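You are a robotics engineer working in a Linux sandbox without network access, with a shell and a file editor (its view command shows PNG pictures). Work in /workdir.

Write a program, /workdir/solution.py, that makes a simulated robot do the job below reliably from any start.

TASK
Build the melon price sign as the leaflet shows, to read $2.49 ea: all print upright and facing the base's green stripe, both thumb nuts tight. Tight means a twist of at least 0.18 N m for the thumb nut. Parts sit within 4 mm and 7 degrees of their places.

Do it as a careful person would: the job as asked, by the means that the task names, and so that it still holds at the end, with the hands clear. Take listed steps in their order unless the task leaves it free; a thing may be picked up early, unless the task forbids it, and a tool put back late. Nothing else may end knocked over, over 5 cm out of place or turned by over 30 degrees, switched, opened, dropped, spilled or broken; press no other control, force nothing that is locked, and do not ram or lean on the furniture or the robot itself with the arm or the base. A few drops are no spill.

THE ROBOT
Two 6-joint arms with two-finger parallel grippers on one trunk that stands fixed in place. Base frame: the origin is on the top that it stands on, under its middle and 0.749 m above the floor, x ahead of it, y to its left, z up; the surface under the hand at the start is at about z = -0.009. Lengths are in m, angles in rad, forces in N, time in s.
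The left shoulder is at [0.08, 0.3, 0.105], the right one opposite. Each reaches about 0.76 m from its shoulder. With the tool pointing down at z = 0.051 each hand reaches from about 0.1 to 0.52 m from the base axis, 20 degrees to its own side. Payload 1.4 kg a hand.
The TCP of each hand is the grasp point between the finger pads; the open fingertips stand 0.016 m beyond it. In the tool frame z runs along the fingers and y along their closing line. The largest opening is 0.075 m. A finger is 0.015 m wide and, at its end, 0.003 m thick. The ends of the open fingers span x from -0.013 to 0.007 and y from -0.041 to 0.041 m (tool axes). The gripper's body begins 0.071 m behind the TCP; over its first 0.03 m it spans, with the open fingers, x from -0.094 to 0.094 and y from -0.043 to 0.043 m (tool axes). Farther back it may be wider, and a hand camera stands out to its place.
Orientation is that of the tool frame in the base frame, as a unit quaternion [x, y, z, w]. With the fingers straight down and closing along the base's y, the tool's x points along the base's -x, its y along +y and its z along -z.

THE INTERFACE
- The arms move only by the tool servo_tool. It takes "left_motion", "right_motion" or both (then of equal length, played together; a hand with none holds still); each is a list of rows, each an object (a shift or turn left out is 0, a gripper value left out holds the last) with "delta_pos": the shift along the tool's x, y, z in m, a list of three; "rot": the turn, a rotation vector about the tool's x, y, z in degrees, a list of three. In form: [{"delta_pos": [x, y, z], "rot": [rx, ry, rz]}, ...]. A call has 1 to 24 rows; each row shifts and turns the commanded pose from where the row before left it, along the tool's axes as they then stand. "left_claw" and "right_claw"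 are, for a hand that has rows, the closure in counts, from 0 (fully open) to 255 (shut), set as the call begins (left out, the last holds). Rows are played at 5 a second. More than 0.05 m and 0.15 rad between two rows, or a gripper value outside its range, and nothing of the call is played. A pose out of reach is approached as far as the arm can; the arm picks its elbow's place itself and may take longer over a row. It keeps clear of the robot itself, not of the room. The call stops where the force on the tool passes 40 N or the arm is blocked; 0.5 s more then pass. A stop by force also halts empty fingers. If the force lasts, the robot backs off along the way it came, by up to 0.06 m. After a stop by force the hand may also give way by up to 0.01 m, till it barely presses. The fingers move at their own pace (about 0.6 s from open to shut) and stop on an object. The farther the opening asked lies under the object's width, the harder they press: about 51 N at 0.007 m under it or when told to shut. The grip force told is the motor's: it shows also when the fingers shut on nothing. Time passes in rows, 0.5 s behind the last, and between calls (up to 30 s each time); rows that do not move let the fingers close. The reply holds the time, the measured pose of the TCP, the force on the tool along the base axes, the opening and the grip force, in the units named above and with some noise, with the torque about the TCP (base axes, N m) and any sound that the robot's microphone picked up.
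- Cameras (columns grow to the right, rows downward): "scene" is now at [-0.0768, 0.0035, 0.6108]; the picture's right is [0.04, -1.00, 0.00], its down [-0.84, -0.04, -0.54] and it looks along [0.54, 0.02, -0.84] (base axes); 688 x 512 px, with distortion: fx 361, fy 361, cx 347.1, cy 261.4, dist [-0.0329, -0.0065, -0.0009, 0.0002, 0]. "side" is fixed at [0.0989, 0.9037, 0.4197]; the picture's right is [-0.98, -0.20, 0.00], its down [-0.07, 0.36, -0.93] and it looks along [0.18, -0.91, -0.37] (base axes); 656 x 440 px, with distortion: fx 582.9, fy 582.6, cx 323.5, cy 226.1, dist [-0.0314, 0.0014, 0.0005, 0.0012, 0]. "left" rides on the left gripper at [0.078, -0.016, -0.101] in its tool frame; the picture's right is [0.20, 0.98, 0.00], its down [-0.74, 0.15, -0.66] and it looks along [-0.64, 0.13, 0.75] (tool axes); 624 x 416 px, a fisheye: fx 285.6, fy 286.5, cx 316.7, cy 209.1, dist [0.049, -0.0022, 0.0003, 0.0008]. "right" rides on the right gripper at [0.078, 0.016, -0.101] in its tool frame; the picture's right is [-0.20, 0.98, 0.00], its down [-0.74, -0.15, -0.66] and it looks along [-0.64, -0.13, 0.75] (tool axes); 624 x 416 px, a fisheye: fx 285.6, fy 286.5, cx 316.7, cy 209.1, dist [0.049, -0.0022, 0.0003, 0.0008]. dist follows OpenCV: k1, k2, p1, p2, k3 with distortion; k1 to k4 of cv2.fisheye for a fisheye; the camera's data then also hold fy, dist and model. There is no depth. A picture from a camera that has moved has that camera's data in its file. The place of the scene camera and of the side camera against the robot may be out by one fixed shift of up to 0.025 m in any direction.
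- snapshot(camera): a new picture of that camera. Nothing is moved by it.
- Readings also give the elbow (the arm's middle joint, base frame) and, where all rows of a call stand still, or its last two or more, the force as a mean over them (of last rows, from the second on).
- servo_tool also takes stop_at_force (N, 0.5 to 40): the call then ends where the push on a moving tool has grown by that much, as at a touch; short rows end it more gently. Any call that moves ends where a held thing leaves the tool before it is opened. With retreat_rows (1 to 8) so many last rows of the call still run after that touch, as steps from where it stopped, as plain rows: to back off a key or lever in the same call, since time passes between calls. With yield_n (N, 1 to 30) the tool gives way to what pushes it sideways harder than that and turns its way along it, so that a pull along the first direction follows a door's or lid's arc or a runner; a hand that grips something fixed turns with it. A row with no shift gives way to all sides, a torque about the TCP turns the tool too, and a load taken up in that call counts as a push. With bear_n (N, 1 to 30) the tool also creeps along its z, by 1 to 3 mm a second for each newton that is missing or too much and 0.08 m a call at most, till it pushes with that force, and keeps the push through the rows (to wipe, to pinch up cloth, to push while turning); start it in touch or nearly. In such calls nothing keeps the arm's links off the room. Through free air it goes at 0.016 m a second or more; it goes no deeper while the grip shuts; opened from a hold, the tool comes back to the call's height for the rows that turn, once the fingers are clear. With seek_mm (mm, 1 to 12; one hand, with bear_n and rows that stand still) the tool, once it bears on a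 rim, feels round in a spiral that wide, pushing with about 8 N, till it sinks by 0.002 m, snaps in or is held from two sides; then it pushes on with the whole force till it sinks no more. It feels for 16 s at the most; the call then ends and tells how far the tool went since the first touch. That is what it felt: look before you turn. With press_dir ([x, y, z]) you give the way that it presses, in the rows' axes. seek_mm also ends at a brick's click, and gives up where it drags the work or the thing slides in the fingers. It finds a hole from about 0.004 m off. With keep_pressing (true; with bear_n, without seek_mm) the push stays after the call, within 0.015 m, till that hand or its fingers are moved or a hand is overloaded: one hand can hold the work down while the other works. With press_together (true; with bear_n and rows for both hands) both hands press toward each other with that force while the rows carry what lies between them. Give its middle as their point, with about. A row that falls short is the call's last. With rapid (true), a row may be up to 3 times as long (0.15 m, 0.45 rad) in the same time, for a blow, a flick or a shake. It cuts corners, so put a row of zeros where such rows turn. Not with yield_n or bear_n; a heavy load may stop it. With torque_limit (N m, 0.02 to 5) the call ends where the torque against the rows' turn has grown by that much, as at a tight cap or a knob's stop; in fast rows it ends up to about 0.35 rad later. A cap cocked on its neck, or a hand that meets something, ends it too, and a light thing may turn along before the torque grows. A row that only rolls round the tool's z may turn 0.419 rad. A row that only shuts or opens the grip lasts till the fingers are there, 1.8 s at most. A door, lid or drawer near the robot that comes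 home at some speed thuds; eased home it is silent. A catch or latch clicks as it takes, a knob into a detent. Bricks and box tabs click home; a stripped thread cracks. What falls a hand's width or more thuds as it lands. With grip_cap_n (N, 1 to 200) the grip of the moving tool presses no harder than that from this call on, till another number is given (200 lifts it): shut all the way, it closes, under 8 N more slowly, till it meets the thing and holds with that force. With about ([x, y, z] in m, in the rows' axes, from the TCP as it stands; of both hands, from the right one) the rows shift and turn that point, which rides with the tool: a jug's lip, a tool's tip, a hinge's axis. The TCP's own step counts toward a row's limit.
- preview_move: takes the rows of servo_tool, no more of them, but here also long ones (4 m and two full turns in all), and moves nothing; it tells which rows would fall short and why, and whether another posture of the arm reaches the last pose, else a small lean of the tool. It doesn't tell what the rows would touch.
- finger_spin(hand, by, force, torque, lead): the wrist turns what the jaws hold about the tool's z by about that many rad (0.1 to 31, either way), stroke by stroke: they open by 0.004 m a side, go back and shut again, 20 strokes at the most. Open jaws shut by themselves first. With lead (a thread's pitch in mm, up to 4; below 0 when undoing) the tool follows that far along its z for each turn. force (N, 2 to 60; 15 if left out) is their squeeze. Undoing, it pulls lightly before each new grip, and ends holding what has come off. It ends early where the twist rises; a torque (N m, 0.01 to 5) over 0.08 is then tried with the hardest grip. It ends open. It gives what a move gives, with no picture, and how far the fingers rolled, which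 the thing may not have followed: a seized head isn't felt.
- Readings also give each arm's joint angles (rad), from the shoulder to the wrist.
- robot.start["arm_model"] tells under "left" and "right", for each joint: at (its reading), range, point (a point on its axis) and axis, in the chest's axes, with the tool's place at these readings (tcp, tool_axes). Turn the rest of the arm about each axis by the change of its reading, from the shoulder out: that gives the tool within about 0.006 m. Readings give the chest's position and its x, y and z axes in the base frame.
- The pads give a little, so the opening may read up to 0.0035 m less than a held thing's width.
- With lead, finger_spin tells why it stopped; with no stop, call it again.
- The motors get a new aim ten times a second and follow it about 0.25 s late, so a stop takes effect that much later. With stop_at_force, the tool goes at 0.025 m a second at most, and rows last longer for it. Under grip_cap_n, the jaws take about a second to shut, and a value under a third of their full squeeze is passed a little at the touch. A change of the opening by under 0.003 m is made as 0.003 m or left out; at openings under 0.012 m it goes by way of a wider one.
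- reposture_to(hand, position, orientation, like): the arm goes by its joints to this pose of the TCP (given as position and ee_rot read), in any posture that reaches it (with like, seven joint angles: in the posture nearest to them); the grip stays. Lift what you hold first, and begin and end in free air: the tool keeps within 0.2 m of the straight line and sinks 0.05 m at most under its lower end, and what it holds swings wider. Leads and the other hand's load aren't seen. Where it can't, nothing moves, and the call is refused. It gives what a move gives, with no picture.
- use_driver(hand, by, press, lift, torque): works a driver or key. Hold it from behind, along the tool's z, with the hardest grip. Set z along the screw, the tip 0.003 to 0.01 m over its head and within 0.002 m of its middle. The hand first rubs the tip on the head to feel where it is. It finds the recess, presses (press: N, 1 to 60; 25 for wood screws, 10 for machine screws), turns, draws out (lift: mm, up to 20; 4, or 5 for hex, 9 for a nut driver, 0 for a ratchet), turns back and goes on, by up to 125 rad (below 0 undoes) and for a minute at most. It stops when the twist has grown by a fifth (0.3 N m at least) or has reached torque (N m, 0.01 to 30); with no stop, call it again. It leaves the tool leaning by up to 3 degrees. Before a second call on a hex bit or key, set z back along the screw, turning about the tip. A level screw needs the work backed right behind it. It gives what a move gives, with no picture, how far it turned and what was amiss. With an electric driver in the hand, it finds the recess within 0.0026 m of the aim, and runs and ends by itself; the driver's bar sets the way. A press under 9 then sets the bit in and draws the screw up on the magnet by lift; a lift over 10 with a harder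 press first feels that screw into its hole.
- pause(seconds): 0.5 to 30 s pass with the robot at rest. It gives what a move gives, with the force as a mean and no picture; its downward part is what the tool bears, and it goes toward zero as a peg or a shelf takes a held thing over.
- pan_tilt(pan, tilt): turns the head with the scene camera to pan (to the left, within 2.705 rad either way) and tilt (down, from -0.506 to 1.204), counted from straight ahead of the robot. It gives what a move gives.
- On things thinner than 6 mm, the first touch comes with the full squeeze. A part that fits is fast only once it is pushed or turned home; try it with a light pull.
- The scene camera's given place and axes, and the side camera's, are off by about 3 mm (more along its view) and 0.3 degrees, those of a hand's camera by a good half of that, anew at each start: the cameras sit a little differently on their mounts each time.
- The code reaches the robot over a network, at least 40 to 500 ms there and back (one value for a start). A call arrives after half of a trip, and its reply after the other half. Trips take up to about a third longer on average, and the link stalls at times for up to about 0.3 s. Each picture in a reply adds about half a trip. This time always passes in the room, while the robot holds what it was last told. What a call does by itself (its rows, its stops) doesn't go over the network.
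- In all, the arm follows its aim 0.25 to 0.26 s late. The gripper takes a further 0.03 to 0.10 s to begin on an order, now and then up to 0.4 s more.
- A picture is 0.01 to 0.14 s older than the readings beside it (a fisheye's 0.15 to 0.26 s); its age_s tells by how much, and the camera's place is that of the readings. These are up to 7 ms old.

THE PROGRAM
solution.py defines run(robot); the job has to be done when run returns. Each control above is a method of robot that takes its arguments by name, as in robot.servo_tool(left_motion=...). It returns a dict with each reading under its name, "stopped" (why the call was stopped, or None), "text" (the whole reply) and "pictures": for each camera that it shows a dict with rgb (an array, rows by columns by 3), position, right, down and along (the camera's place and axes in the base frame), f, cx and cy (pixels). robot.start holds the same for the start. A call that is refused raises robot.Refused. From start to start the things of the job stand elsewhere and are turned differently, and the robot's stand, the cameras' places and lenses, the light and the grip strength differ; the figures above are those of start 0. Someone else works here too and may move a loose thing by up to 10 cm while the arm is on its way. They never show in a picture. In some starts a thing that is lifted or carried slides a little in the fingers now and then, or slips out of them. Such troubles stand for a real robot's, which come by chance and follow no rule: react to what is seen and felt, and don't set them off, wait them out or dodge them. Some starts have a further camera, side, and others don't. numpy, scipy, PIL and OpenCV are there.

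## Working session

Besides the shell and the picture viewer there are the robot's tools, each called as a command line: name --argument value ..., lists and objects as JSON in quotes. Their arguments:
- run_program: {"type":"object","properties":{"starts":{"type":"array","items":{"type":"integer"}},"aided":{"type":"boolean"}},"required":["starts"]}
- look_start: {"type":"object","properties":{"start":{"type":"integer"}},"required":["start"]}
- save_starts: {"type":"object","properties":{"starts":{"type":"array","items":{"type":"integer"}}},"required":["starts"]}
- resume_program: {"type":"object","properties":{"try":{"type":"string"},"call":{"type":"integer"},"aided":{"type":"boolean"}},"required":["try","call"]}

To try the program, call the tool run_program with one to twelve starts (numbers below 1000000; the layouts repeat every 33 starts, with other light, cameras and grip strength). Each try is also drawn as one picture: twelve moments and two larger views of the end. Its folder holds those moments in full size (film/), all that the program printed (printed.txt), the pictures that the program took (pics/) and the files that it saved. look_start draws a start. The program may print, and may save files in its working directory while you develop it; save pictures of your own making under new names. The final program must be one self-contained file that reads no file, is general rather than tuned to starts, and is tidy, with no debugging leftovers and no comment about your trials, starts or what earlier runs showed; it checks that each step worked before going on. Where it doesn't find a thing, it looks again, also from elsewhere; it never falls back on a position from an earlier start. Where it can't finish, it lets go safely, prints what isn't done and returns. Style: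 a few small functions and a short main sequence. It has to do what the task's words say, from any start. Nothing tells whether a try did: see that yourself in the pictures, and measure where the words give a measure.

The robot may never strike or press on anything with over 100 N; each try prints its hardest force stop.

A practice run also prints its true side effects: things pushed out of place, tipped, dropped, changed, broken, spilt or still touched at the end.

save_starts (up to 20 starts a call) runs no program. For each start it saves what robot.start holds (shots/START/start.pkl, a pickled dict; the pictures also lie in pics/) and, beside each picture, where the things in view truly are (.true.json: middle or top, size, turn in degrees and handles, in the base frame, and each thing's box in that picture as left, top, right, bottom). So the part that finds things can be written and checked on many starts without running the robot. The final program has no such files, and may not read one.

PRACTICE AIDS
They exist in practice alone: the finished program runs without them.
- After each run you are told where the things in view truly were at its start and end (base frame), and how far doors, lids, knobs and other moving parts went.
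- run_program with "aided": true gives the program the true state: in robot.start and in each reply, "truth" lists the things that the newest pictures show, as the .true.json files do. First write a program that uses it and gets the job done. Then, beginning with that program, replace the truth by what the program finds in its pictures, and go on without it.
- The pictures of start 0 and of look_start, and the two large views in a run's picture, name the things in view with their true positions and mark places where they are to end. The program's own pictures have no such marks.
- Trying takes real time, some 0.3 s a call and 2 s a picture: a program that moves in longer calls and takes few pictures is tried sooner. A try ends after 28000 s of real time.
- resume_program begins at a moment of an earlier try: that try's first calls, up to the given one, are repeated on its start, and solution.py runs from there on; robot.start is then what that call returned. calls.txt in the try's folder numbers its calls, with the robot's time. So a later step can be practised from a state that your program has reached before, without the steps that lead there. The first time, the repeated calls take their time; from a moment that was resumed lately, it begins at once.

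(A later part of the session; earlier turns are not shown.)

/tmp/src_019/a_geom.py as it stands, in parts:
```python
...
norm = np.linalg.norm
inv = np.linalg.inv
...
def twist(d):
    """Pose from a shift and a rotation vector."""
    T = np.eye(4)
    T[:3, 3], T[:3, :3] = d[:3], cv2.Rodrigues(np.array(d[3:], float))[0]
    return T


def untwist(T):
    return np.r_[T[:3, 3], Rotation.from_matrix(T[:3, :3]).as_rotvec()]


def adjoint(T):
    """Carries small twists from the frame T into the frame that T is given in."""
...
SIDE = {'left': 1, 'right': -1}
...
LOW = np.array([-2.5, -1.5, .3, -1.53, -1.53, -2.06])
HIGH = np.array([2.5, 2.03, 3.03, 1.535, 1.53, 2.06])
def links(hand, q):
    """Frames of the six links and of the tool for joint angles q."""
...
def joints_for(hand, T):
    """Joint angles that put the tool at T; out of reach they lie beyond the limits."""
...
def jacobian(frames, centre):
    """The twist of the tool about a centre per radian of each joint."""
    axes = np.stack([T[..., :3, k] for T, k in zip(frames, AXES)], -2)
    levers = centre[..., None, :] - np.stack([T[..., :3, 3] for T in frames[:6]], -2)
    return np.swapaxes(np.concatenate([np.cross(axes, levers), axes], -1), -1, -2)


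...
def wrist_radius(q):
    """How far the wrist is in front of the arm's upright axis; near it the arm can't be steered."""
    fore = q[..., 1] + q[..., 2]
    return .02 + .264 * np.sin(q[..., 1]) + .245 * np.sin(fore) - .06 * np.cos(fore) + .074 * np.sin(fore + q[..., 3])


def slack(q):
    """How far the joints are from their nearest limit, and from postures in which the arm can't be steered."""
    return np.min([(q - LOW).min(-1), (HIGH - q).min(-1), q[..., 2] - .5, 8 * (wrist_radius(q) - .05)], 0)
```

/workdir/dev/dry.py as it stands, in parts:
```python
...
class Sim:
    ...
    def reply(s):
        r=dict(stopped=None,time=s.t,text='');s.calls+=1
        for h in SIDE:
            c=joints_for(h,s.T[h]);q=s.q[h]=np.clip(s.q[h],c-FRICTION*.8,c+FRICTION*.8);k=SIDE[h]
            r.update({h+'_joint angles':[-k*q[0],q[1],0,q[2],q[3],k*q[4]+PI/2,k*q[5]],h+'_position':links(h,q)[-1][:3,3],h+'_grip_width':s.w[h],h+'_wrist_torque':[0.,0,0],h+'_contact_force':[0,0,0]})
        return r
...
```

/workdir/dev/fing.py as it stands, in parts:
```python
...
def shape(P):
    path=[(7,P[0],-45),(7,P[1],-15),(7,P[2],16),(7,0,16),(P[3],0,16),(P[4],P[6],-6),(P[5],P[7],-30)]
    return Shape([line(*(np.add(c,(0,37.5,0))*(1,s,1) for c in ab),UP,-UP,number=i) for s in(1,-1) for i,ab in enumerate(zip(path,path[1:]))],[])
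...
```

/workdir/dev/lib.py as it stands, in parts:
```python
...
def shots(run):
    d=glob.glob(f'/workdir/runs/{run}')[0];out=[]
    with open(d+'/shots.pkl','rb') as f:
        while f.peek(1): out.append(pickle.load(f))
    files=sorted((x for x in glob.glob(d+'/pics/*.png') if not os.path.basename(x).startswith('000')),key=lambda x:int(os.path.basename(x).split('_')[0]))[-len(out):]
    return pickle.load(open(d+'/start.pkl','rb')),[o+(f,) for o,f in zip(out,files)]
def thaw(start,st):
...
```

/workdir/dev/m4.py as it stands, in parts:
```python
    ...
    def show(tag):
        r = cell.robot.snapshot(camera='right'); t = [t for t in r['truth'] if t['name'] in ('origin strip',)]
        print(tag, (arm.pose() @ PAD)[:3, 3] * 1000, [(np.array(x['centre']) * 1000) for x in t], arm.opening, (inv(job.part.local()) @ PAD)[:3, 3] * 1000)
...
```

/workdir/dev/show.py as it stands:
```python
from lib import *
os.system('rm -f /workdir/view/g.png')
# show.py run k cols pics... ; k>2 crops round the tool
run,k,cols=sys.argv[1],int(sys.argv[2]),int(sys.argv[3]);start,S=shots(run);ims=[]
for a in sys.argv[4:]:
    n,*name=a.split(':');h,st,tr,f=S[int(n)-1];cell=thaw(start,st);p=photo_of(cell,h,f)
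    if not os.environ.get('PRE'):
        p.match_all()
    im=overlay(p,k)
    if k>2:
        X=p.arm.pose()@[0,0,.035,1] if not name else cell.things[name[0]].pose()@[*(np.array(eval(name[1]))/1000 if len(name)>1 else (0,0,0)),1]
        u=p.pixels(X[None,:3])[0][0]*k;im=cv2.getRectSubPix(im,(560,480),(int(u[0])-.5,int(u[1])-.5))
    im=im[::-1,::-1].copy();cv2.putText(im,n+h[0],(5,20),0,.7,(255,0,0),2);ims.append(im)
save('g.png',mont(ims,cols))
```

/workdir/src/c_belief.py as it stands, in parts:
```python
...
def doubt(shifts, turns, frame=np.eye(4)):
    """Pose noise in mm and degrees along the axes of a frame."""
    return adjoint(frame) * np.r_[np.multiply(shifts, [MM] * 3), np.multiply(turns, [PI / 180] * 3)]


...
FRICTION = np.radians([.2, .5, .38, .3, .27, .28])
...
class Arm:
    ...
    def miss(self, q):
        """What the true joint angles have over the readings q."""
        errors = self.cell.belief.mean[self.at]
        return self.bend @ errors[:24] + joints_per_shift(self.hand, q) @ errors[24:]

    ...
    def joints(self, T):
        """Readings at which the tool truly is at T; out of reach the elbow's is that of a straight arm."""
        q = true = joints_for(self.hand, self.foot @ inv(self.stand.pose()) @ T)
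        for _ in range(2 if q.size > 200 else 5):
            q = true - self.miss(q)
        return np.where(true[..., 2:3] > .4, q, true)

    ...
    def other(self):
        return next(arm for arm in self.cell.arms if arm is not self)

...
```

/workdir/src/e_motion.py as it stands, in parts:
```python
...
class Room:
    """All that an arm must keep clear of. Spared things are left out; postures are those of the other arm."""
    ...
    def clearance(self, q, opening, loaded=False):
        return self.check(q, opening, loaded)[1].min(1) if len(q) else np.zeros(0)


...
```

```bash
cd /workdir && W=140 ./lg 023_start101 "PLAN post 2" 40 | cut -c1-130
```

```text
 794 PLAN post 2 call 568 [('right', [0.0, 0.095], 45)] 2.36
 806 pic 166 r [ 1.1 -0.6 0.3] base:6/9
 812 pic 167 r [-0.7 0.1 -0.1] base:6/9
 815 pic 168 r [ 0.4 -0.3 0. ] base:7/9
 822 pic 169 r [0.5 0. 0. ] base:8/8
 828 GRIP 17.70
 832 moved post holder [ 3.4 11.5 3.2 9.4] [-0.3 -0.6 -0. 0. -0. 21.1]
 832 pic 170 r [-0.8 -0.8 1.2] post2:54/62 base:6/6
 832 PLAN post 2 call 596 [('right', [-0.0, 0.09], 45)] 0.11
 844 pic 171 r [ 0. -0.2 0.2] post2:51/62 base:6/6
 844 .. [ 2.5 -3.8 55.3] [ 2.5 -3.6 55.4] [2.0, 2.8, 3.2]
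 859 pic 172 r [ 1.9 -0.1 0.9] post2:46/49 base:5/9 tileea:0/4
 862 pic 173 l [-2.7 -0.7 -0.4] base:15/40 tile9:1/4 tileea:0/5 post2:9/10 rossbar:2/4
 862 .. [-23.6 -3.1 23.5] [-23.9 -2.7 19.5] [0.8, -3.5, 1.4]
 862 STEP (0,)
 868 moved post 2 [24.9 49.3 9. 46.4] [-5.7 -0. 1.6 -0.3 65.3 1.2]
 868 pic 174 r [0.1 0.4 0.1] post2:42/46 base:7/8 tileea:0/4
 870 pic 175 l [-0. 0. 0.1] base:12/38 tile9:1/5 tileea:1/5 tile4:4/10 post2:9/13
 870 .. [-24. -2.9 17.6] [-24.3 -2.5 14.2] [1.1, -4.8, -0.5]
 870 SETBACK the post 2 is caught on the way to its seat
 874 pic 176 r [-0.1 0.1 0.2] post2:42/46 base:6/10
 885 PLAN post 2 call 623 [('right', [-0.001, 0.089], 35)] 0.11
 890 pic 177 r [-0.6 -0.3 0.2] post2:39/44 base:9/9
 890 .. [ 3. -2.6 52.6] [ 3. -2.9 52.5] [-1.0, -0.6, -0.4]
 904 pic 178 r [ 0.7 0.2 -1.1] post2:44/48 base:6/7
 906 pic 179 l [-0.4 -0.4 -0.2] base:24/57 tile9:1/5 tileea:1/6 post2:19/29
 906 .. [-8.7 -1.4 36.2] [-8.7 -0.4 36. ] [1.5, 2.8, 9.5]
 906 STEP (0,)
 912 pic 180 r [-0.3 -0. 0.7] post2:44/50 base:7/7
 914 pic 181 l [-0.2 0.2 0.1] base:26/54 tile9:0/5 tileea:0/7 post2:23/31
 914 .. [-0.3 -1.6 4.7] [-0.3 -1.6 4.9] [-2.6, -1.0, 1.1]
 920 pic 182 r [0.4 0.1 0.7] post2:45/50 base:7/7 tileea:2/4
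 922 pic 183 l [-0. 0. 0.] base:29/56 tile9:1/5 tileea:1/7 post2:20/31
 922 .. [-0.7 -1.5 4.4] [-0.7 -1.6 4.4] [0.5, -0.7, 2.4]
 927 pic 184 r [ 0. -0. 0.1] post2:46/50 base:7/7
 929 pic 185 l [-0. 0. 0.] base:24/57 tileea:2/7 post2:21/31
 929 .. [-0.6 -1.5 4.2] [-0.6 -1.5 4.2] [0.2, -0.7, 2.9]
 934 pic 186 r [-0.2 -0.1 -0.1] post2:45/50 base:8/10
 937 pic 187 l [-0. 0. 0.] base:27/55 tileea:1/7 post2:22/31
 937 .. [-1.3 -1.3 4.3] [-1.3 -1.2 4.1] [-0.9, -0.8, 3.1]
```

```bash
cd /workdir && grep -B4 "SITS \[  0.1  -0.  -11.9" runs/023_start101/log.txt | cut -c1-120; cd dev; python show.py 023_start101 1 3 139 140 171 172 173 179
```

```text
 650    .. [  0.4   0.4 -11.6] [  0.4   0.2 -11.7] [-0.9, -0.7, -0.4]
 656   pic 136 r [-0.1 -0.6  0.3] base:41/45
 658   pic 137 l [-0.  0.  0.] base:21/38
 658    .. [  0.1  -0.  -11.9] [  0.1  -0.3 -12. ] [-0.2, 0.6, -2.3]
 658 SITS [  0.1  -0.  -11.9] [  0.1  -0.3 -12. ]
```

View /workdir/view/g.png

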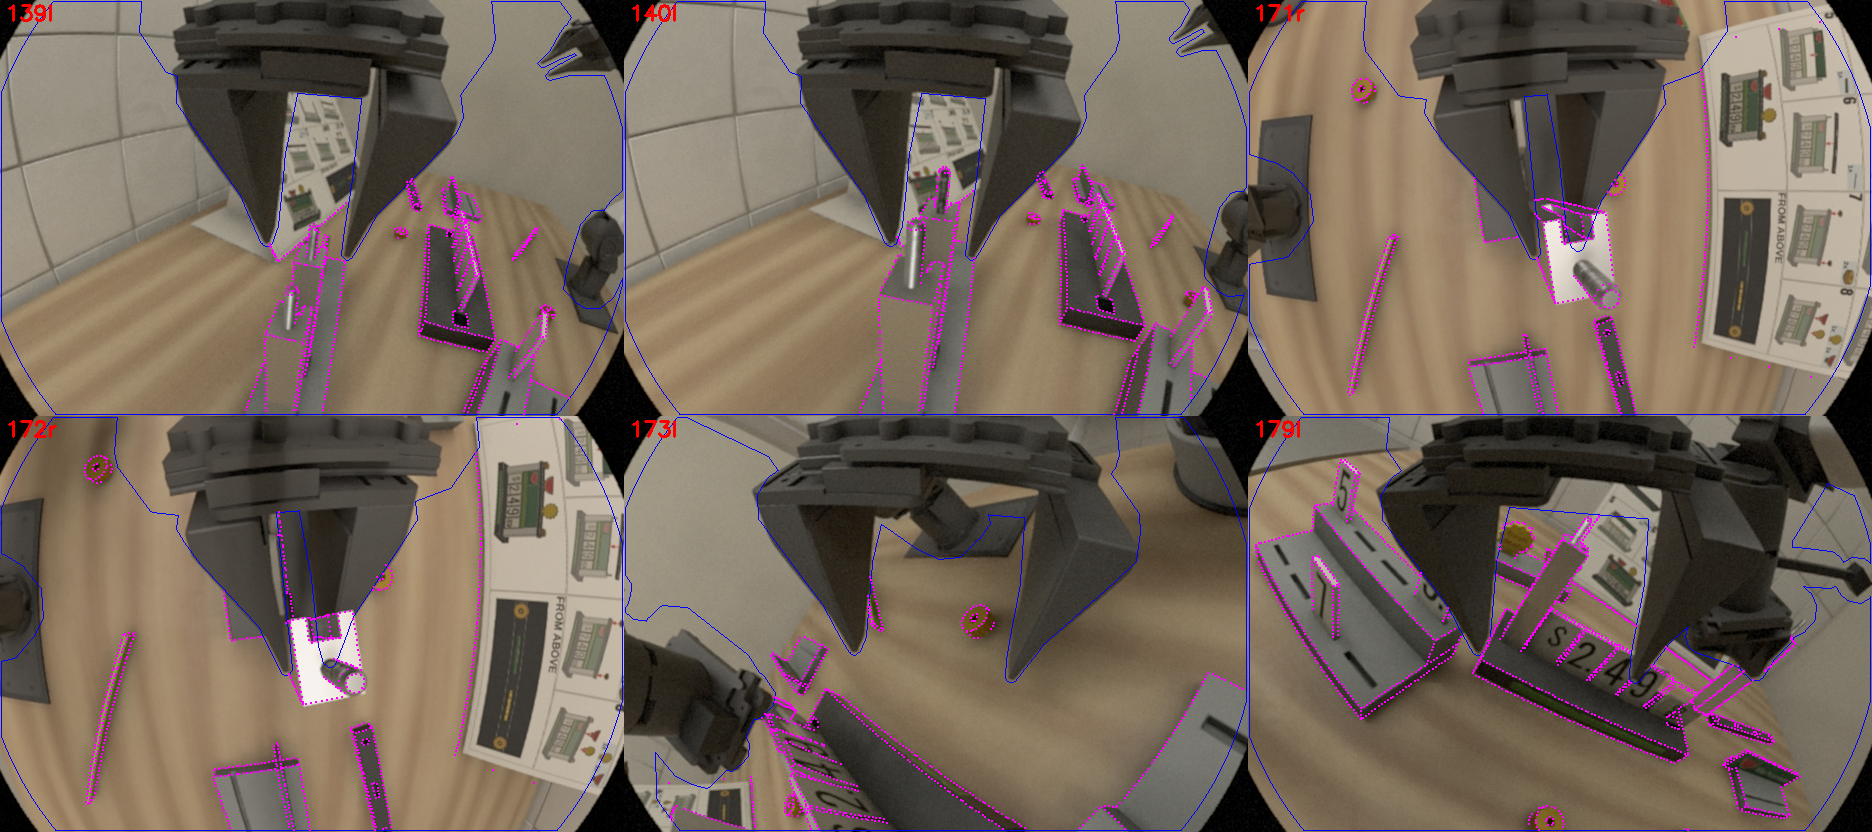

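```bash
cd /workdir/dev && cat > q1.py <<'E'
from lib import *
run=sys.argv[1];start,S=shots(run)
for n in sys.argv[3:]:
    st=S[int(n)-1][1];cell=thaw(start,st);a=cell.arms[sys.argv[2]=='r']
    print(n,st['calls'],'q',a.q,'aim',joints_for(a.hand,a.aim),'slack %.2f wr %.3f'%(slack(a.q),wrist_radius(a.q)),'gap %.1f'%(Room(a).clearance(a.q[None],a.opening)[0]*1000),'miss',a.miss(a.q))
E
python q1.py 023_start101 r 171 172 174 177 178 180 186; sed -n 56,119p ../src/a_geom.py; sed -n 598,612p ../runs/023_start101/calls.txt | cut -c1-150
```

```text
171 600 q [ 0.53  0.22  1.72  1.49 -0.72  1.06] aim [ 0.53  0.22  1.74  1.48 -0.71  1.06] slack 0.04 wr 0.306 gap 40.2 miss [-0.01  0.05 -0.02  0.01  0.    0.03]
172 609 q [ 0.53  0.26  1.87  1.34 -0.79  1.06] aim [ 0.54  0.27  1.88  1.32 -0.7   1.06] slack 0.19 wr 0.303 gap 28.3 miss [-0.02  0.05 -0.03  0.01  0.    0.04]
174 616 q [ 0.49  0.22  1.87  1.3  -0.72  1.14] aim [ 0.52  0.22  1.87  1.26 -0.62  1.13] slack 0.24 wr 0.302 gap 31.0 miss [-0.02  0.05 -0.02  0.01 -0.    0.04]
177 626 q [ 0.47  0.17  1.67  1.47 -0.55  1.18] aim [ 0.47  0.18  1.67  1.48 -0.58  1.19] slack 0.06 wr 0.305 gap 42.7 miss [-0.02  0.05 -0.02  0.02  0.    0.03]
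178 634 q [ 0.47  0.15  1.82  1.35 -0.64  1.21] aim [ 0.47  0.17  1.85  1.29 -0.57  1.2 ] slack 0.19 wr 0.295 gap 47.5 miss [-0.02  0.05 -0.02  0.01  0.    0.03]
180 641 q [ 0.48  0.21  1.86  1.28 -0.63  1.14] aim [ 0.48  0.23  1.86  1.28 -0.6   1.14] slack 0.25 wr 0.304 gap 31.2 miss [-0.01  0.05 -0.03  0.02 -0.    0.04]
186 662 q [ 0.5   0.22  1.86  1.29 -0.64  1.13] aim [ 0.5   0.24  1.88  1.29 -0.61  1.13] slack 0.25 wr 0.304 gap 28.9 miss [-0.02  0.05 -0.03  0.01  0.    0.04]

# ---------------------------------------------------------------- arm kinematics

SIDE = {'left': 1, 'right': -1}
DOWN = np.diag([-1., 1, -1, 1])
PAD = shift(z=.009)
AXES = [2, 1, 1, 1, 0, 2]
LOW = np.array([-2.5, -1.5, .3, -1.53, -1.53, -2.06])
HIGH = np.array([2.5, 2.03, 3.03, 1.535, 1.53, 2.06])


def links(hand, q):
    """Frames of the six links and of the tool for joint angles q."""
    T = [shift(.06, .3 * SIDE[hand], .064) @ turn('z', q[..., 0])]
    for step in (shift(.02, 0, .041) @ turn('y', q[..., 1]),
                 shift(z=.264) @ turn('y', q[..., 2] - PI / 2),
                 shift(.245, 0, .06) @ turn('y', q[..., 3] - PI / 2),
                 shift(z=-.074) @ turn('x', q[..., 4]),
                 shift(z=-.035) @ turn('z', q[..., 5]),
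                 shift(-.044, 0, -.1313) @ DOWN):
        T.append(T[-1] @ step)
    return T


def joints_for(hand, T):
    """Joint angles that put the tool at T; out of reach they lie beyond the limits."""
    wrist = (T @ [-.044, 0, -.1663, 1])[..., :3] - [.06, .3 * SIDE[hand], .105]
    pan = np.arctan2(wrist[..., 1], wrist[..., 0])
    M = turn('z', -pan) @ T @ DOWN
    pitch = np.arctan2(M[..., 0, 2], M[..., 2, 2])
    r = np.hypot(wrist[..., 0], wrist[..., 1]) - .02 + .074 * np.sin(pitch)
    z = wrist[..., 2] + .074 * np.cos(pitch)
    upper, fore = .264, np.hypot(.245, .06)
    bend = np.arccos(np.clip((r * r + z * z - upper ** 2 - fore ** 2) / (2 * upper * fore), -1, 1))
    shoulder = np.arctan2(r, z) - np.arctan2(fore * np.sin(bend), upper + fore * np.cos(bend))
    elbow = bend + np.arctan2(.06, .245)
    return np.stack([pan, shoulder, elbow, pitch + PI - shoulder - elbow,
                     -np.arcsin(np.clip(M[..., 1, 2], -1, 1)),
                     np.arctan2(M[..., 1, 0], M[..., 1, 1])], -1)


def jacobian(frames, centre):
    """The twist of the tool about a centre per radian of each joint."""
    axes = np.stack([T[..., :3, k] for T, k in zip(frames, AXES)], -2)
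    levers = centre[..., None, :] - np.stack([T[..., :3, 3] for T in frames[:6]], -2)
    return np.swapaxes(np.concatenate([np.cross(axes, levers), axes], -1), -1, -2)


def joints_per_shift(hand, q):
    """Joint changes that shift the tool along x, y and z, as far as the arm isn't stretched that way."""
    frames = links(hand, q)
    J = jacobian(frames, frames[-1][..., :3, 3])
    return np.linalg.solve(np.swapaxes(J, -1, -2) @ J + .025 ** 2 * np.eye(6), np.swapaxes(J[..., :3, :], -1, -2))


def wrist_radius(q):
    """How far the wrist is in front of the arm's upright axis; near it the arm can't be steered."""
    fore = q[..., 1] + q[..., 2]
    return .02 + .264 * np.sin(q[..., 1]) + .245 * np.sin(fore) - .06 * np.cos(fore) + .074 * np.sin(fore + q[..., 3])


def slack(q):
    """How far the joints are from their nearest limit, and from postures in which the arm can't be steered."""
    return np.min([(q - LOW).min(-1), (HIGH - q).min(-1), q[..., 2] - .5, 8 * (wrist_radius(q) - .05)], 0)
598 842.5 s servo_tool
599 843.9 s pause
600 844.1 s snapshot
601 845.7 s servo_tool
602 846.8 s servo_tool
603 847.8 s servo_tool
604 848.8 s servo_tool
605 851.2 s servo_tool
606 853.0 s servo_tool
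607 858.0 s servo_tool
608 859.2 s pause
609 859.5 s snapshot
610 861.5 s pause
611 861.8 s snapshot
612 863.9 s servo_tool
```

```bash
cd /workdir && for r in 101 113; do grep -m1 -B12 "SETBACK the melon" runs/023_start$r/log.txt | sed 's/  */ /g' | cut -c1-135;  grep "PLAN melon" runs/023_start$r/log.txt | head -4 | cut -c1-170; done
```

```text
4033 pic 820 l [ 0. -0.6 0.4] base:6/7 ntopper:13/25
4036 pic 821 r [ 0. -0.1 -0.1] base:26/55 rossbar:14/32 ntopper:26/40
4036 .. [5. 2.9 5.5] [5. 3. 5.8] [3.3, -5.0, 2.6]
4041 pic 822 l [-0.2 0.6 -0.3] base:6/8 ntopper:14/25
4043 pic 823 r [ 0. -0. -0.] base:25/55 rossbar:14/33 ntopper:26/40
4043 .. [5. 3.1 6.8] [5. 3.2 7.2] [0.3, -0.4, -0.2]
4048 pic 824 l [ 0. -0. 0.1] base:6/7 ntopper:15/25
4051 pic 825 r [ 0. 0. -0.] base:25/55 tileea:0/4 ntopper:26/40
4051 .. [5.3 2.5 6.6] [5.3 2.6 7. ] [-1.5, 0.9, -1.7]
4056 pic 826 l [-0. 0.2 -0. ] base:6/8 ntopper:17/25
4058 pic 827 r [-0. 0. 0.] base:26/55 ntopper:28/40
4058 .. [ 3.7 2.4 10.3] [ 3.7 2.4 10.6] [-0.9, 1.5, -1.6]
4058 SETBACK the melon topper is caught on the way to its seat
3963 PLAN melon topper call 2859 [('left', [0.0, 0.028], -40)] 0.21
4005 PLAN melon topper call 2891 [('left', [0.007, 0.035], -40)] 0.14
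4071 PLAN melon topper call 2939 [('left', [0.008, 0.036], -42)] 0.14
4177 PLAN melon topper call 3022 [('left', [0.008, 0.035], -41)] 0.14
3061 pic 535 r [-0.2 -0.1 0. ] ntopper:12/32
3064 pic 536 l [ 0. -0. 0.] base:13/16 rossbar:11/23 ntopper:3/24
3064 .. [51.6 -1.7 -4.4] [51.1 -1.1 0.5] [-0.8, 0.5, 1.2]
3070 pic 537 r [ 0.1 0.2 -0. ] ntopper:15/34
3073 pic 538 l [ 0. -0. 0.] base:10/14 ntopper:3/40
3073 .. [62.4 0.9 6.4] [61.8 1.3 11.9] [0.4, -0.5, -0.2]
3080 pic 539 r [-0.3 0.3 -0. ] ntopper:16/34
3082 pic 540 l [ 0.1 -0.1 0. ] base:10/14 ntopper:2/40
3082 .. [62. 0.5 6.5] [61.4 1. 11.9] [0.5, -0.6, 0.2]
3089 pic 541 r [-0.1 -0.7 0.3] ntopper:15/34
3091 pic 542 l [ 0. -0. -0.] base:11/15 ntopper:1/39
3091 .. [60.3 0.2 7.8] [59.6 0.7 13.7] [0.5, -0.8, 0.0]
3091 SETBACK the melon topper is caught on the way to its seat
2839 PLAN melon topper call 1986 [('right', [0.02, 0.034], -10), ('left', [0.0, 0.012], 120), ('right', [0.0, 0.042], -25)] 6.87
2876 PLAN melon topper call 2012 [('right', [0.021, 0.034], -8), ('left', [0.0, 0.012], 120), ('right', [0.0, 0.042], -25)] 5.09
2921 PLAN melon topper call 2042 [('left', [-0.0, 0.012], 120), ('right', [0.0, 0.042], -30)] 2.13
2964 PLAN melon topper call 2073 [('right', [-0.0, 0.042], -30)] 0.09
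```

```bash
cd /workdir && cat > dev/multi.sh <<'E'
#!/bin/bash
# multi.sh k "RUN pics..." "RUN pics..."  -> rows
cd /workdir/dev; k=$1; shift; i=0
for a in "$@"; do eval "set -- $a"; r=$1; shift; python show.py $r $k $# "$@"; cp ../view/g.png /tmp/m$i.png; i=$((i+1)); done
python -c "
import cv2,numpy as np
L=[cv2.imread('/tmp/m%d.png'%k) for k in range($i)];w=max(x.shape[1] for x in L)
im=np.vstack([np.pad(x,((0,0),(0,w-x.shape[1]),(0,0))) for x in L]);s=min(1,${WIDE:-1500}/w)
cv2.imwrite('/workdir/view/g.png',cv2.resize(im,None,fx=s,fy=s,interpolation=cv2.INTER_AREA))"
E
chmod +x dev/multi.sh; W=100 ./lg 023_start101 "PLAN melon" 12; W=110 ./lg 023_start113 "2921 PLAN melon" 22 | tail -21
```

```text
3963 PLAN melon topper call 2859 [('left', [0.0, 0.028], -40)] 0.21
3973 moved leaflet [15.5 24.3 15. 25.1] [ 17.2 -4.5 0. 0. -0. -60.9]
3973 pic 812 l [ 0.4 -1.4 0.1] base:5/28 mepanel:4/15 rtopper:9/25
3979 pic 813 l [ 0.5 -0.5 0.7] base:5/29 rtopper:9/24
3986 pic 814 l [-0.6 -1.3 0.4] base:9/29 mepanel:3/12 instrip:0/5 rtopper:3/26
3993 pic 815 l [ 0.6 -0.1 0.3] base:9/29 tileea:2/4 mepanel:3/12 rtopper:7/28 ntopper:7/17
4000 GRIP 3.00
4005 moved leaflet [18. 27.7 6.3 27.7] [-3.7 2.1 0. -0. 0. 14.9]
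4005 pic 816 l [-0.4 -0.9 0.5] base:9/25 ntopper:20/25
4005 PLAN melon topper call 2891 [('left', [0.007, 0.035], -40)] 0.14
4010 pic 817 l [-1.9 -2. -3.6] base:8/10 rossbar:10/24 ntopper:22/25
4010 .. [ 4.2 8.2 26.2] [ 4.2 8.1 26.6] [1.7, -3.7, 2.0]
2930 pic 506 l [ 0.3 -0.4 0.1] base:26/46 ntopper:18/18
2939 pic 507 r [-1.8 -0.1 0.2] ntopper:32/34
2942 pic 508 r [-0.4 0.1 0.1] ntopper:31/34
2948 pic 509 r [-0.8 -0.2 -0.4] ntopper:32/35
2953 pic 510 r [-1. -0.1 0. ] ntopper:31/34
2960 GRIP 62.50
2964 pic 511 r [ 1.4 -0.3 -0.2] ntopper:36/44
2964 PLAN melon topper call 2073 [('right', [-0.0, 0.042], -30)] 0.09
2973 pic 512 r [-0.6 -0.1 -0.4] ntopper:30/44
2973 .. [ 3.9 -0.2 20.8] [ 3.9 0.3 20.9] [-0.3, -0.2, 0.3]
2987 pic 513 r [ 0.6 -0. 0.3] ntopper:31/43
2989 pic 514 l [-0.4 0.6 0.2] base:18/21 rossbar:20/41 ntopper:2/14
2989 .. [-0.3 2.1 12.4] [-0.3 2.2 12.3] [1.5, -0.8, 1.9]
2989 STEP (0,)
2994 pic 515 r [-1.3 0. -0.5] ntopper:26/42
2997 moved cross bar [14.7 36.4 14.2 28. ] [-0.1 0.5 -0.1 42.5 0.5 2.4]
2997 moved melon topper [ 9.3 10.5 6.2 11.5] [ 0. -7.2 1.7 3.5 1.5 -5.9]
2997 pic 516 l [-0.2 0. -0.2] base:18/21 ntopper:9/11
2997 .. [ 1.1 -7.9 5. ] [ 1.1 -7.9 5. ] [-0.9, -2.5, -0.2]
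3002 pic 517 r [ 0.7 -0.5 0.6] base:2/5 ntopper:10/42
3004 moved cross bar [11. 37.6 9.7 27.7] [ 0.1 0.3 0.1 35.3 -1.1 1.9]
```

```bash
cd /workdir && WIDE=1800 dev/multi.sh 3 "023_start101 813 815 816 '821:melon topper'" "023_start113 511 513 '514:melon topper' '516:melon topper'"
```

```text
(no output)
```

View /workdir/view/g.png

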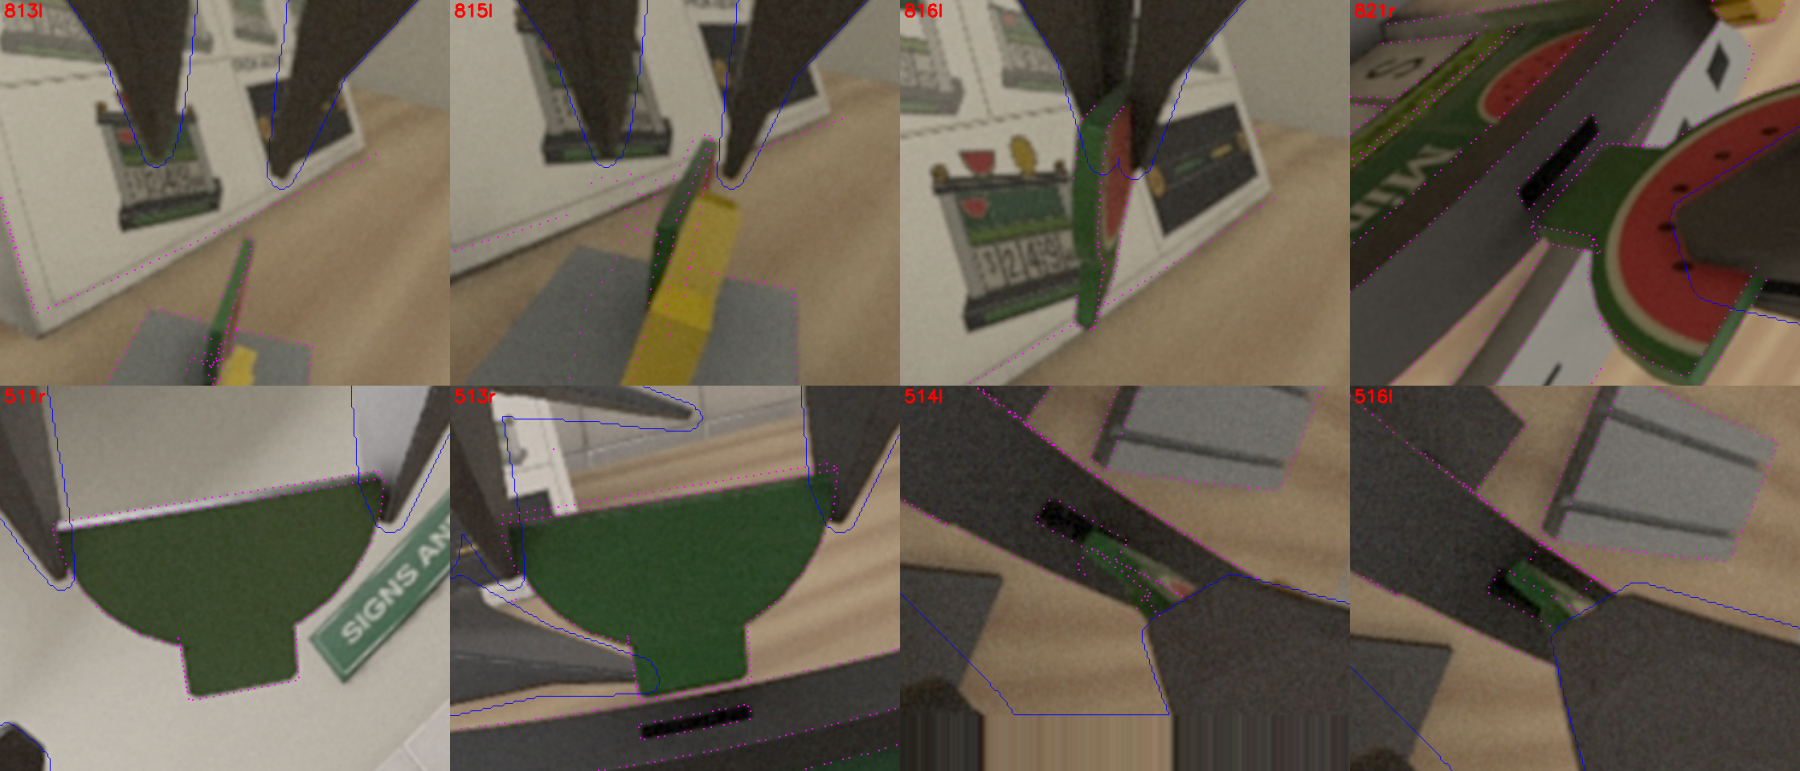

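```bash
cd /workdir/dev && python q1.py 023_start101 l 815 820 822 826 | cut -c1-130; cd ..; for r in 111 116; do grep "PLAN star" runs/023_start$r/log.txt | head -4 | cut -c1-170;  grep -m1 -B9 "SETBACK the star" runs/023_start$r/log.txt | sed 's/  */ /g' | cut -c1-135; done
```

```text
815 2882 q [-0.6   0.76  1.07  0.63 -0.37 -0.37] aim [-0.6   0.73  1.13  0.61 -0.36 -0.37] slack 0.57 wr 0.501 gap 6.0 miss [ 0.02
820 2910 q [-0.95  0.55  0.9   0.94 -0.3  -0.26] aim [-0.96  0.5   0.97  0.9  -0.3  -0.25] slack 0.40 wr 0.445 gap 32.5 miss [ 0.0
822 2917 q [-0.96  0.55  0.9   0.94 -0.3  -0.26] aim [-0.97  0.51  0.96  0.91 -0.29 -0.26] slack 0.40 wr 0.444 gap 33.4 miss [ 0.0
826 2931 q [-0.96  0.55  0.88  0.96 -0.29 -0.26] aim [-0.97  0.51  0.95  0.92 -0.28 -0.26] slack 0.38 wr 0.443 gap 37.2 miss [ 0.0
3461 PLAN star topper call 2204 [('left', [0.0, 0.052], -45), ('right', [0.0, 0.013], -160), ('left', [0.0, 0.052], -53)] 5.28
3508 PLAN star topper call 2236 [('left', [0.003, 0.058], -46), ('right', [0.0, 0.013], -160), ('left', [0.0, 0.052], -75)] 4.30
3548 PLAN star topper call 2263 [('right', [0.0, 0.014], -163), ('left', [0.0, 0.052], -75)] 2.45
3596 PLAN star topper call 2297 [('left', [-0.005, 0.047], -75)] 0.13
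3734 .. [-0.3 -0.7 5.1] [-0.3 -0.7 5.1] [0.5, -0.7, -0.1]
3734 down 1.00
3738 pic 669 l [-0.5 -0. -0.2] rtopper:8/9
3739 pic 670 r [-0. -0. 0.] base:22/45 rossbar:16/33 rtopper:34/38 leaflet:0/4
3739 .. [-0.6 -0.2 6. ] [-0.6 -0.3 5.9] [0.1, -1.3, 0.1]
3739 down -1.00
3743 pic 671 l [-0.2 -0.1 -0. ] rtopper:9/9
3744 pic 672 r [-0. -0. 0.] base:23/45 rtopper:33/38
3744 .. [-1.3 -0.5 7.4] [-1.3 -0.6 7.2] [0.4, -0.1, 0.9]
3744 SETBACK the star topper does not go in
2450 PLAN star topper call 1758 [('left', [0.0, 0.024], -25)] 0.31
2482 PLAN star topper call 1780 [('left', [-0.0, 0.023], -23)] 0.17
2674 PLAN star topper call 1953 [('left', [-0.002, 0.02], -22)] 0.16
2835 PLAN star topper call 2103 [('left', [-0.001, 0.022], -24)] 0.16
2650 .. [ 0.9 -0.7 -2.8] [ 0.9 -0.7 -2.5] [1.1, -1.3, 3.7]
2650 down -8.50
2653 pic 497 l [-0.2 0. 0. ] base:14/15 rtopper:12/15
2655 pic 498 r [0. 0. 0.] base:24/52 instrip:6/13 rossbar:8/26 rtopper:18/26
2655 .. [ 0.9 -0.8 -2.7] [ 0.9 -0.8 -2.6] [1.3, -2.0, 4.0]
2655 down -10.50
2658 pic 499 l [-0.1 0.1 -0.1] base:13/15 rtopper:12/15
2660 pic 500 r [-0. 0. 0.] base:25/52 rossbar:10/27 rtopper:18/26
2660 .. [ 0.8 -1.1 -2.7] [ 0.8 -1.1 -2.9] [1.5, -2.0, 6.4]
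2660 SETBACK the star topper does not go in
```

```bash
cd /workdir/dev && cat > lagp.py <<'E'
from lib import *
np.set_printoptions(precision=0,linewidth=250)
for run in sorted(glob.glob('/workdir/runs/'+sys.argv[1])):
    start,S=shots(os.path.basename(run))
    for k,h in enumerate(SIDE):
        L=np.array([untwist(inv(links(h,s[1]['arms'][k]['q']-FRICTION*s[1]['arms'][k]['lash'])[-1])@s[1]['arms'][k]['aim']) for s in S])
        print(run[-3:],h[0],*['%d'%(1000*norm(np.median(c,0)[:3])) for c in np.array_split(L,20)],end='   ')
    print()
E
python lagp.py "023*"
```

```text
101 l 0 1 1 2 1 2 3 4 9 3 4 8 1 4 0 4 5 6 5 4   101 r 0 1 1 7 8 9 6 8 9 8 8 1 1 2 2 0 1 1 1 1   
104 l 0 1 1 0 2 3 3 2 1 1 1 1 1 2 0 1 1 1 2 1   104 r 1 2 2 1 0 6 4 4 4 3 3 3 3 2 4 5 6 5 7 5   
105 l 1 1 3 2 3 1 6 5 3 3 4 4 4 4 4 2 5 2 1 1   105 r 0 1 0 1 1 2 1 1 2 2 2 3 3 2 2 1 1 0 2 3   
107 l 1 1 2 3 4 6 7 8 8 3 3 3 5 3 2 2 2 1 1 2   107 r 1 1 3 1 0 1 1 2 2 2 1 2 1 7 4 4 2 3 3 4   
110 l 0 2 1 1 1 0 3 13 11 2 2 2 2 1 0 1 3 3 6 4   110 r 1 0 1 1 1 1 2 1 4 2 0 1 1 2 2 5 0 3 1 1   
111 l 1 2 3 1 1 3 5 3 5 5 7 10 8 8 10 11 7 11 10 10   111 r 0 1 0 1 2 0 0 2 1 2 1 2 2 2 2 2 1 2 1 1   
112 l 4 4 3 3 2 2 4 1 3 1 1 1 1 2 1 3 1 2 3 8   112 r 1 1 1 2 2 3 15 3 3 3 2 2 2 5 3 3 2 2 3 1   
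113 l 1 4 1 2 1 2 1 1 1 2 2 4 1 3 7 2 3 3 3 3   113 r 0 1 1 2 2 3 3 3 3 4 2 5 2 1 1 2 2 2 2 1   
114 l 0 2 0 1 2 5 2 2 2 1 3 2 4 2 7 5 3 5 5 4   114 r 2 1 1 1 3 2 2 3 2 1 1 2 3 3 0 3 2 2 2 3   
115 l 1 1 1 3 5 4 1 1 1 4 2 1 2 2 1 3 2 2 4 5   115 r 0 1 2 1 1 1 2 1 2 1 3 0 1 1 1 2 1 2 1 1   
116 l 2 1 1 0 0 2 2 11 2 1 3 1 2 1 2 6 1 1 3 2   116 r 1 3 2 3 2 5 4 4 6 5 2 2 1 4 4 4 3 3 3 3   
117 l 0 2 4 1 1 2 8 1 2 2 2 2 2 4 4 6 5 6 13 6   117 r 0 1 1 1 1 4 9 4 5 5 4 5 5 6 9 2 1 2 3 2   
```

```bash
cd /workdir/dev && cat > lagq.py <<'E'
from lib import *
np.set_printoptions(precision=0,linewidth=250)
for run,k in (('023_start111',0),('023_start101',0)):
    start,S=shots(run);h=list(SIDE)[k];last=None;print(run)
    for n,s in enumerate(S):
        a=s[1]['arms'][k]
        if n>16 and (last is None or np.abs(a['q']-last).max()>.7) and abs(a['q'][1]+.3)>.05:
            last=a['q'];print(n,100*a['q'],1000*(joints_for(h,a['aim'])-a['q']+FRICTION*a['lash']),end='\n')
E
python lagq.py | awk 'NR%2==1' | sed 's/  */ /g; s/\.//g' | head -40
```

```text
023_start111
23 [-131 48 153 65 -7 -132] [-2 4 -6 4 0 -6]
45 [-152 48 169 73 60 -174] [-1 11 -5 3 4 9]
65 [-146 41 155 63 10 -43] [ -0 8 -5 1 -18 0]
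87 [-160 52 146 102 42 -106] [-2 3 -0 1 6 12]
123 [-158 51 144 112 50 -116] [-1 9 6 6 4 14]
151 [-81 52 128 63 -58 -72] [-3 12 -8 -5 -8 6]
178 [-103 52 94 121 -25 -35] [ -2 3 -22 -3 -3 5]
210 [-120 1 185 -7 -4 96] [-0 5 -7 2 6 6]
268 [ -53 73 108 37 -117 172] [ -4 6 7 -16 -7 13]
332 [ -86 -12 173 30 -54 -151] [ 8 -2 24 -16 -9 3]
386 [ 4 -60 144 147 -4 154] [-39 -1 16 7 44 29]
476 [ 3 -60 143 148 -3 191] [-27 -9 17 4 34 23]
505 [-98 24 146 72 -36 -32] [ -4 -21 30 -31 5 16]
568 [-61 -24 132 95 -78 -84] [ 6 -22 39 -25 8 20]
588 [ 1 -59 144 147 -3 156] [-11 -7 8 23 32 23]
612 [-28 2 192 73 -70 -89] [ 18 -24 49 -10 -1 5]
623 [ -2 -59 143 146 -0 113] [22 -8 16 17 1 7]
629 [-99 20 173 -9 -48 -9] [ 7 -14 33 -25 19 14]
773 [-98 14 197 -50 -51 2] [ 10 1 30 -26 8 7]
955 [-98 15 192 -40 -52 1] [ 9 3 31 -34 4 2]
1083 [-100 16 186 -29 -50 -4] [ 10 3 34 -44 4 12]
17 [ 50 -61 146 148 0 160] [ 6 13 -9 -8 -2 -16]
39 [ -1 -61 145 148 1 -132] [ 7 5 -3 -1 -9 -16]
61 [ -0 -60 145 148 1 45] [ 6 3 -3 3 -5 -11]
87 [ 99 -61 145 148 1 -132] [12 6 -3 1 -7 -5]
93 [-149 61 155 83 77 -123] [ 2 0 11 -14 8 -20]
117 [-129 39 162 8 5 13] [-1 4 0 -7 6 5]
165 [ -0 -61 145 148 0 -43] [ 1 6 -2 3 -3 -2]
176 [ -1 -61 145 148 1 -113] [ 9 5 -3 4 -10 -10]
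236 [ -1 -61 145 148 1 142] [ 13 5 1 3 -12 -14]
303 [ 2 -60 144 149 -1 158] [-15 -5 19 -12 10 3]
402 [ 2 -60 144 148 -2 185] [-22 -6 6 -1 18 18]
463 [ 0 -60 143 149 0 160] [ -7 -2 17 -13 8 -12]
524 [ 2 -60 145 147 -2 -166] [-18 1 -2 6 15 10]
578 [ 0 -60 144 148 1 173] [-1 -3 7 -2 -5 -6]
595 [ 2 -59 146 148 -1 161] [-10 8 -7 5 2 15]
642 [ 2 -60 145 148 -1 144] [-17 -0 2 3 13 11]
684 [ 4 -61 145 148 -3 155] [-33 2 0 -1 28 21]
724 [ -0 -60 145 148 1 -140] [ 4 1 4 -2 -6 6]
```

```bash
cd /workdir/dev && cat > lagk.py <<'E'
from lib import *
D=[]
for run in sorted(glob.glob('/workdir/runs/023*')):
    start,S=shots(os.path.basename(run))
    for k,h in enumerate(SIDE):
        last=0;L=[]
        for s in S:
            a=s[1]['arms'][k]
            if np.abs(a['q']-last).max()>.4: L.append((a['q'],joints_for(h,a['aim'])-a['q'],a['lash'],links(h,a['q'])))
            last=a['q']
        D.append(L)
for fr,qs,qr in ((1,0,0),(0,0,0),(1,.0005,.001),(1,.001,.002),(.5,.001,.002),(1,.002,.004),(1,.02,.04)):
    R=[]
    for L in D:
        e=np.zeros(6);P=np.zeros((6,6));r=[]
        for q,lag,lash,F in L:
            H=inv(jacobian(F,np.zeros(3)));N=adjoint(F[-1])*np.r_[[qs]*3,[qr]*3];P=P+N@N.T
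            y=lag+fr*FRICTION*lash-H@e;r.append(norm((jacobian(F,F[-1][:3,3])@y)[:3])*1000)
            K=P@H.T@inv(H@P@H.T+.008**2*np.eye(6));e+=K@y;P=P-K@H@P
        R+=r
    print(fr,qs,qr,len(R),np.percentile(R,[50,90,99,100]))
E
python lagk.py
```

```text
1 0 0 2453 [ 3.93  7.79 12.12 21.52]
0 0 0 2453 [ 4.08  7.29 12.86 21.89]
1 0.0005 0.001 2453 [ 3.08  5.5  10.57 21.9 ]
1 0.001 0.002 2453 [ 3.17  5.63 10.73 22.51]
0.5 0.001 0.002 2453 [ 2.76  5.14 10.18 23.09]
1 0.002 0.004 2453 [ 3.35  5.87 10.85 23.95]
1 0.02 0.04 2453 [ 4.1   7.1  12.5  26.64]
```

```bash
cd /workdir && ./ed <<'E'
@@ c sub
        self.aim = links(hand, self.q)[-1]
        self.camera
==
        self.aim, self.aim_doubt = links(hand, self.q)[-1], np.zeros((6, 6))
        self.camera
@@ c sub
    def grip(self, opening, wait=2):
==
    def trim_aim(self):
        """Corrects the commanded pose, which the robot never tells, by where the arm has come to rest in free air."""
        frames = links(self.hand, self.q)
        H, noise = inv(jacobian(frames, np.zeros(3))), doubt(1, .12, frames[-1])
        spread = self.aim_doubt + noise @ noise.T
        gain = spread @ H.T @ inv(H @ spread @ H.T + .008 ** 2 * np.eye(6))
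        self.aim = twist(gain @ (self.q - FRICTION * self.lash / 2 - joints_for(self.hand, self.aim))) @ self.aim
        self.aim_doubt = spread - gain @ H @ spread

    def grip(self, opening, wait=2):
@@ c sub
                if reply['stopped'] and 'torque' not in reply['stopped']:
==
                if reply['stopped'] and 'torque' not in reply['stopped']:
                    self.other().aim = links(self.other().hand, self.other().q)[-1]
@@ e sub
LOW, HIGH)]):
            break
==
LOW, HIGH)]):
            arm.trim_aim()
            break
@@ e sub
    arm.bias = np.clip(arm.bias + gain * (arm.joints(T) - arm.q), -.015, .015)
==
    bias = arm.bias + gain * (arm.joints(T) - arm.q)
    move = jacobian(arm.frames(arm.q), T[:3, 3]) @ bias
    arm.bias = bias / max(1, norm(move[:3]) / .009, norm(move[3:]) / .03, norm(bias) / .08)
E
for r in 107 114; do grep -m1 -B7 "SETBACK the .*topper sticks" runs/023_start$r/log.txt | sed 's/  */ /g' | cut -c1-135; done; grep "^ *[0-9]* *\.\. \|down\|SETB" runs/023_start116/log.txt | awk '$1>2482 && $1<2560' | sed 's/  */ /g; s/\] \[[^,]*\] \[/] [/' | tr '\n' '|' | cut -c1-1200
```

```text
2348 push -6.22 [ 2.9 -1.2 0.6]
2349 push -10.22 [ 3.6 -1. 0.4]
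2351 moved star topper [ 6.8 24.7 5.1 22.9] [ 4.2 -0.6 1.9 -12.7 -81.7 -1.8]
2351 pic 513 l [-0.1 0.3 -0.2] rtopper:21/22
2353 moved star topper [10.9 37.1 8.3 37.8] [-2.4 -0.3 -2.6 -7.1 39.8 -6.8]
2353 pic 514 r [-0. -0. -0.] base:29/45 rtopper:34/37
2353 .. [ 5.2 -1.8 1.6] [ 5.2 -2.1 2.9] [-2.6, 3.1, -2.1]
2353 SETBACK the star topper sticks
2421 pic 488 r [ 0. -0.1 -0.1] base:24/47 ntopper:29/38
2421 .. [-0.1 0.2 0.4] [-0.1 0.2 0.5] [-2.6, 2.8, -2.4]
2423 push -3.52 [1.4 0. 1.1]
2424 push -7.52 [2.7 1.4 0.4]
2426 pic 489 l [ 0.3 0.9 -0.1] base:14/14 ntopper:14/23
2428 pic 490 r [-0. -0.1 -0. ] base:23/47 ntopper:30/33
2428 .. [2.6 2. 6.8] [2.6 2.1 7.1] [-1.3, 0.6, -0.2]
2428 SETBACK the melon topper sticks
2491 .. [ 2.2 0.5 18.8] [2.7, -3.3, 2.1]|2505 .. [-0.3 -1.8 6.6] [2.5, -2.3, 2.1]|2512 .. [ 0.1 -1.2 1.8] [1.7, -2.5, 2.5]|2519 .. [0.7 0.5 2.5] [-1.7, 3.2, -3.3]|2519 down 0.53|2524 .. [-1.1 -1.4 2.7] [1.4, -2.0, 1.5]|2524 down -1.47|2529 .. [-1.3 -0.4 0.6] [1.5, -2.4, 1.6]|2529 down -3.47|2534 .. [-2.4 -0.8 -0.7] [1.1, -1.0, 1.3]|2534 down -5.47|2539 .. [-2.6 -0.9 -1. ] [2.9, -2.7, 3.3]|2539 down -7.47|2544 .. [-2.7 -0.9 -1.1] [1.7, -3.3, 3.7]|2544 down -9.47|2549 .. [-3.1 -0.8 -1. ] [1.7, -1.6, 3.6]|2555 .. [ 0. -1.8 1.7] [2.0, -2.2, 2.2]|
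```

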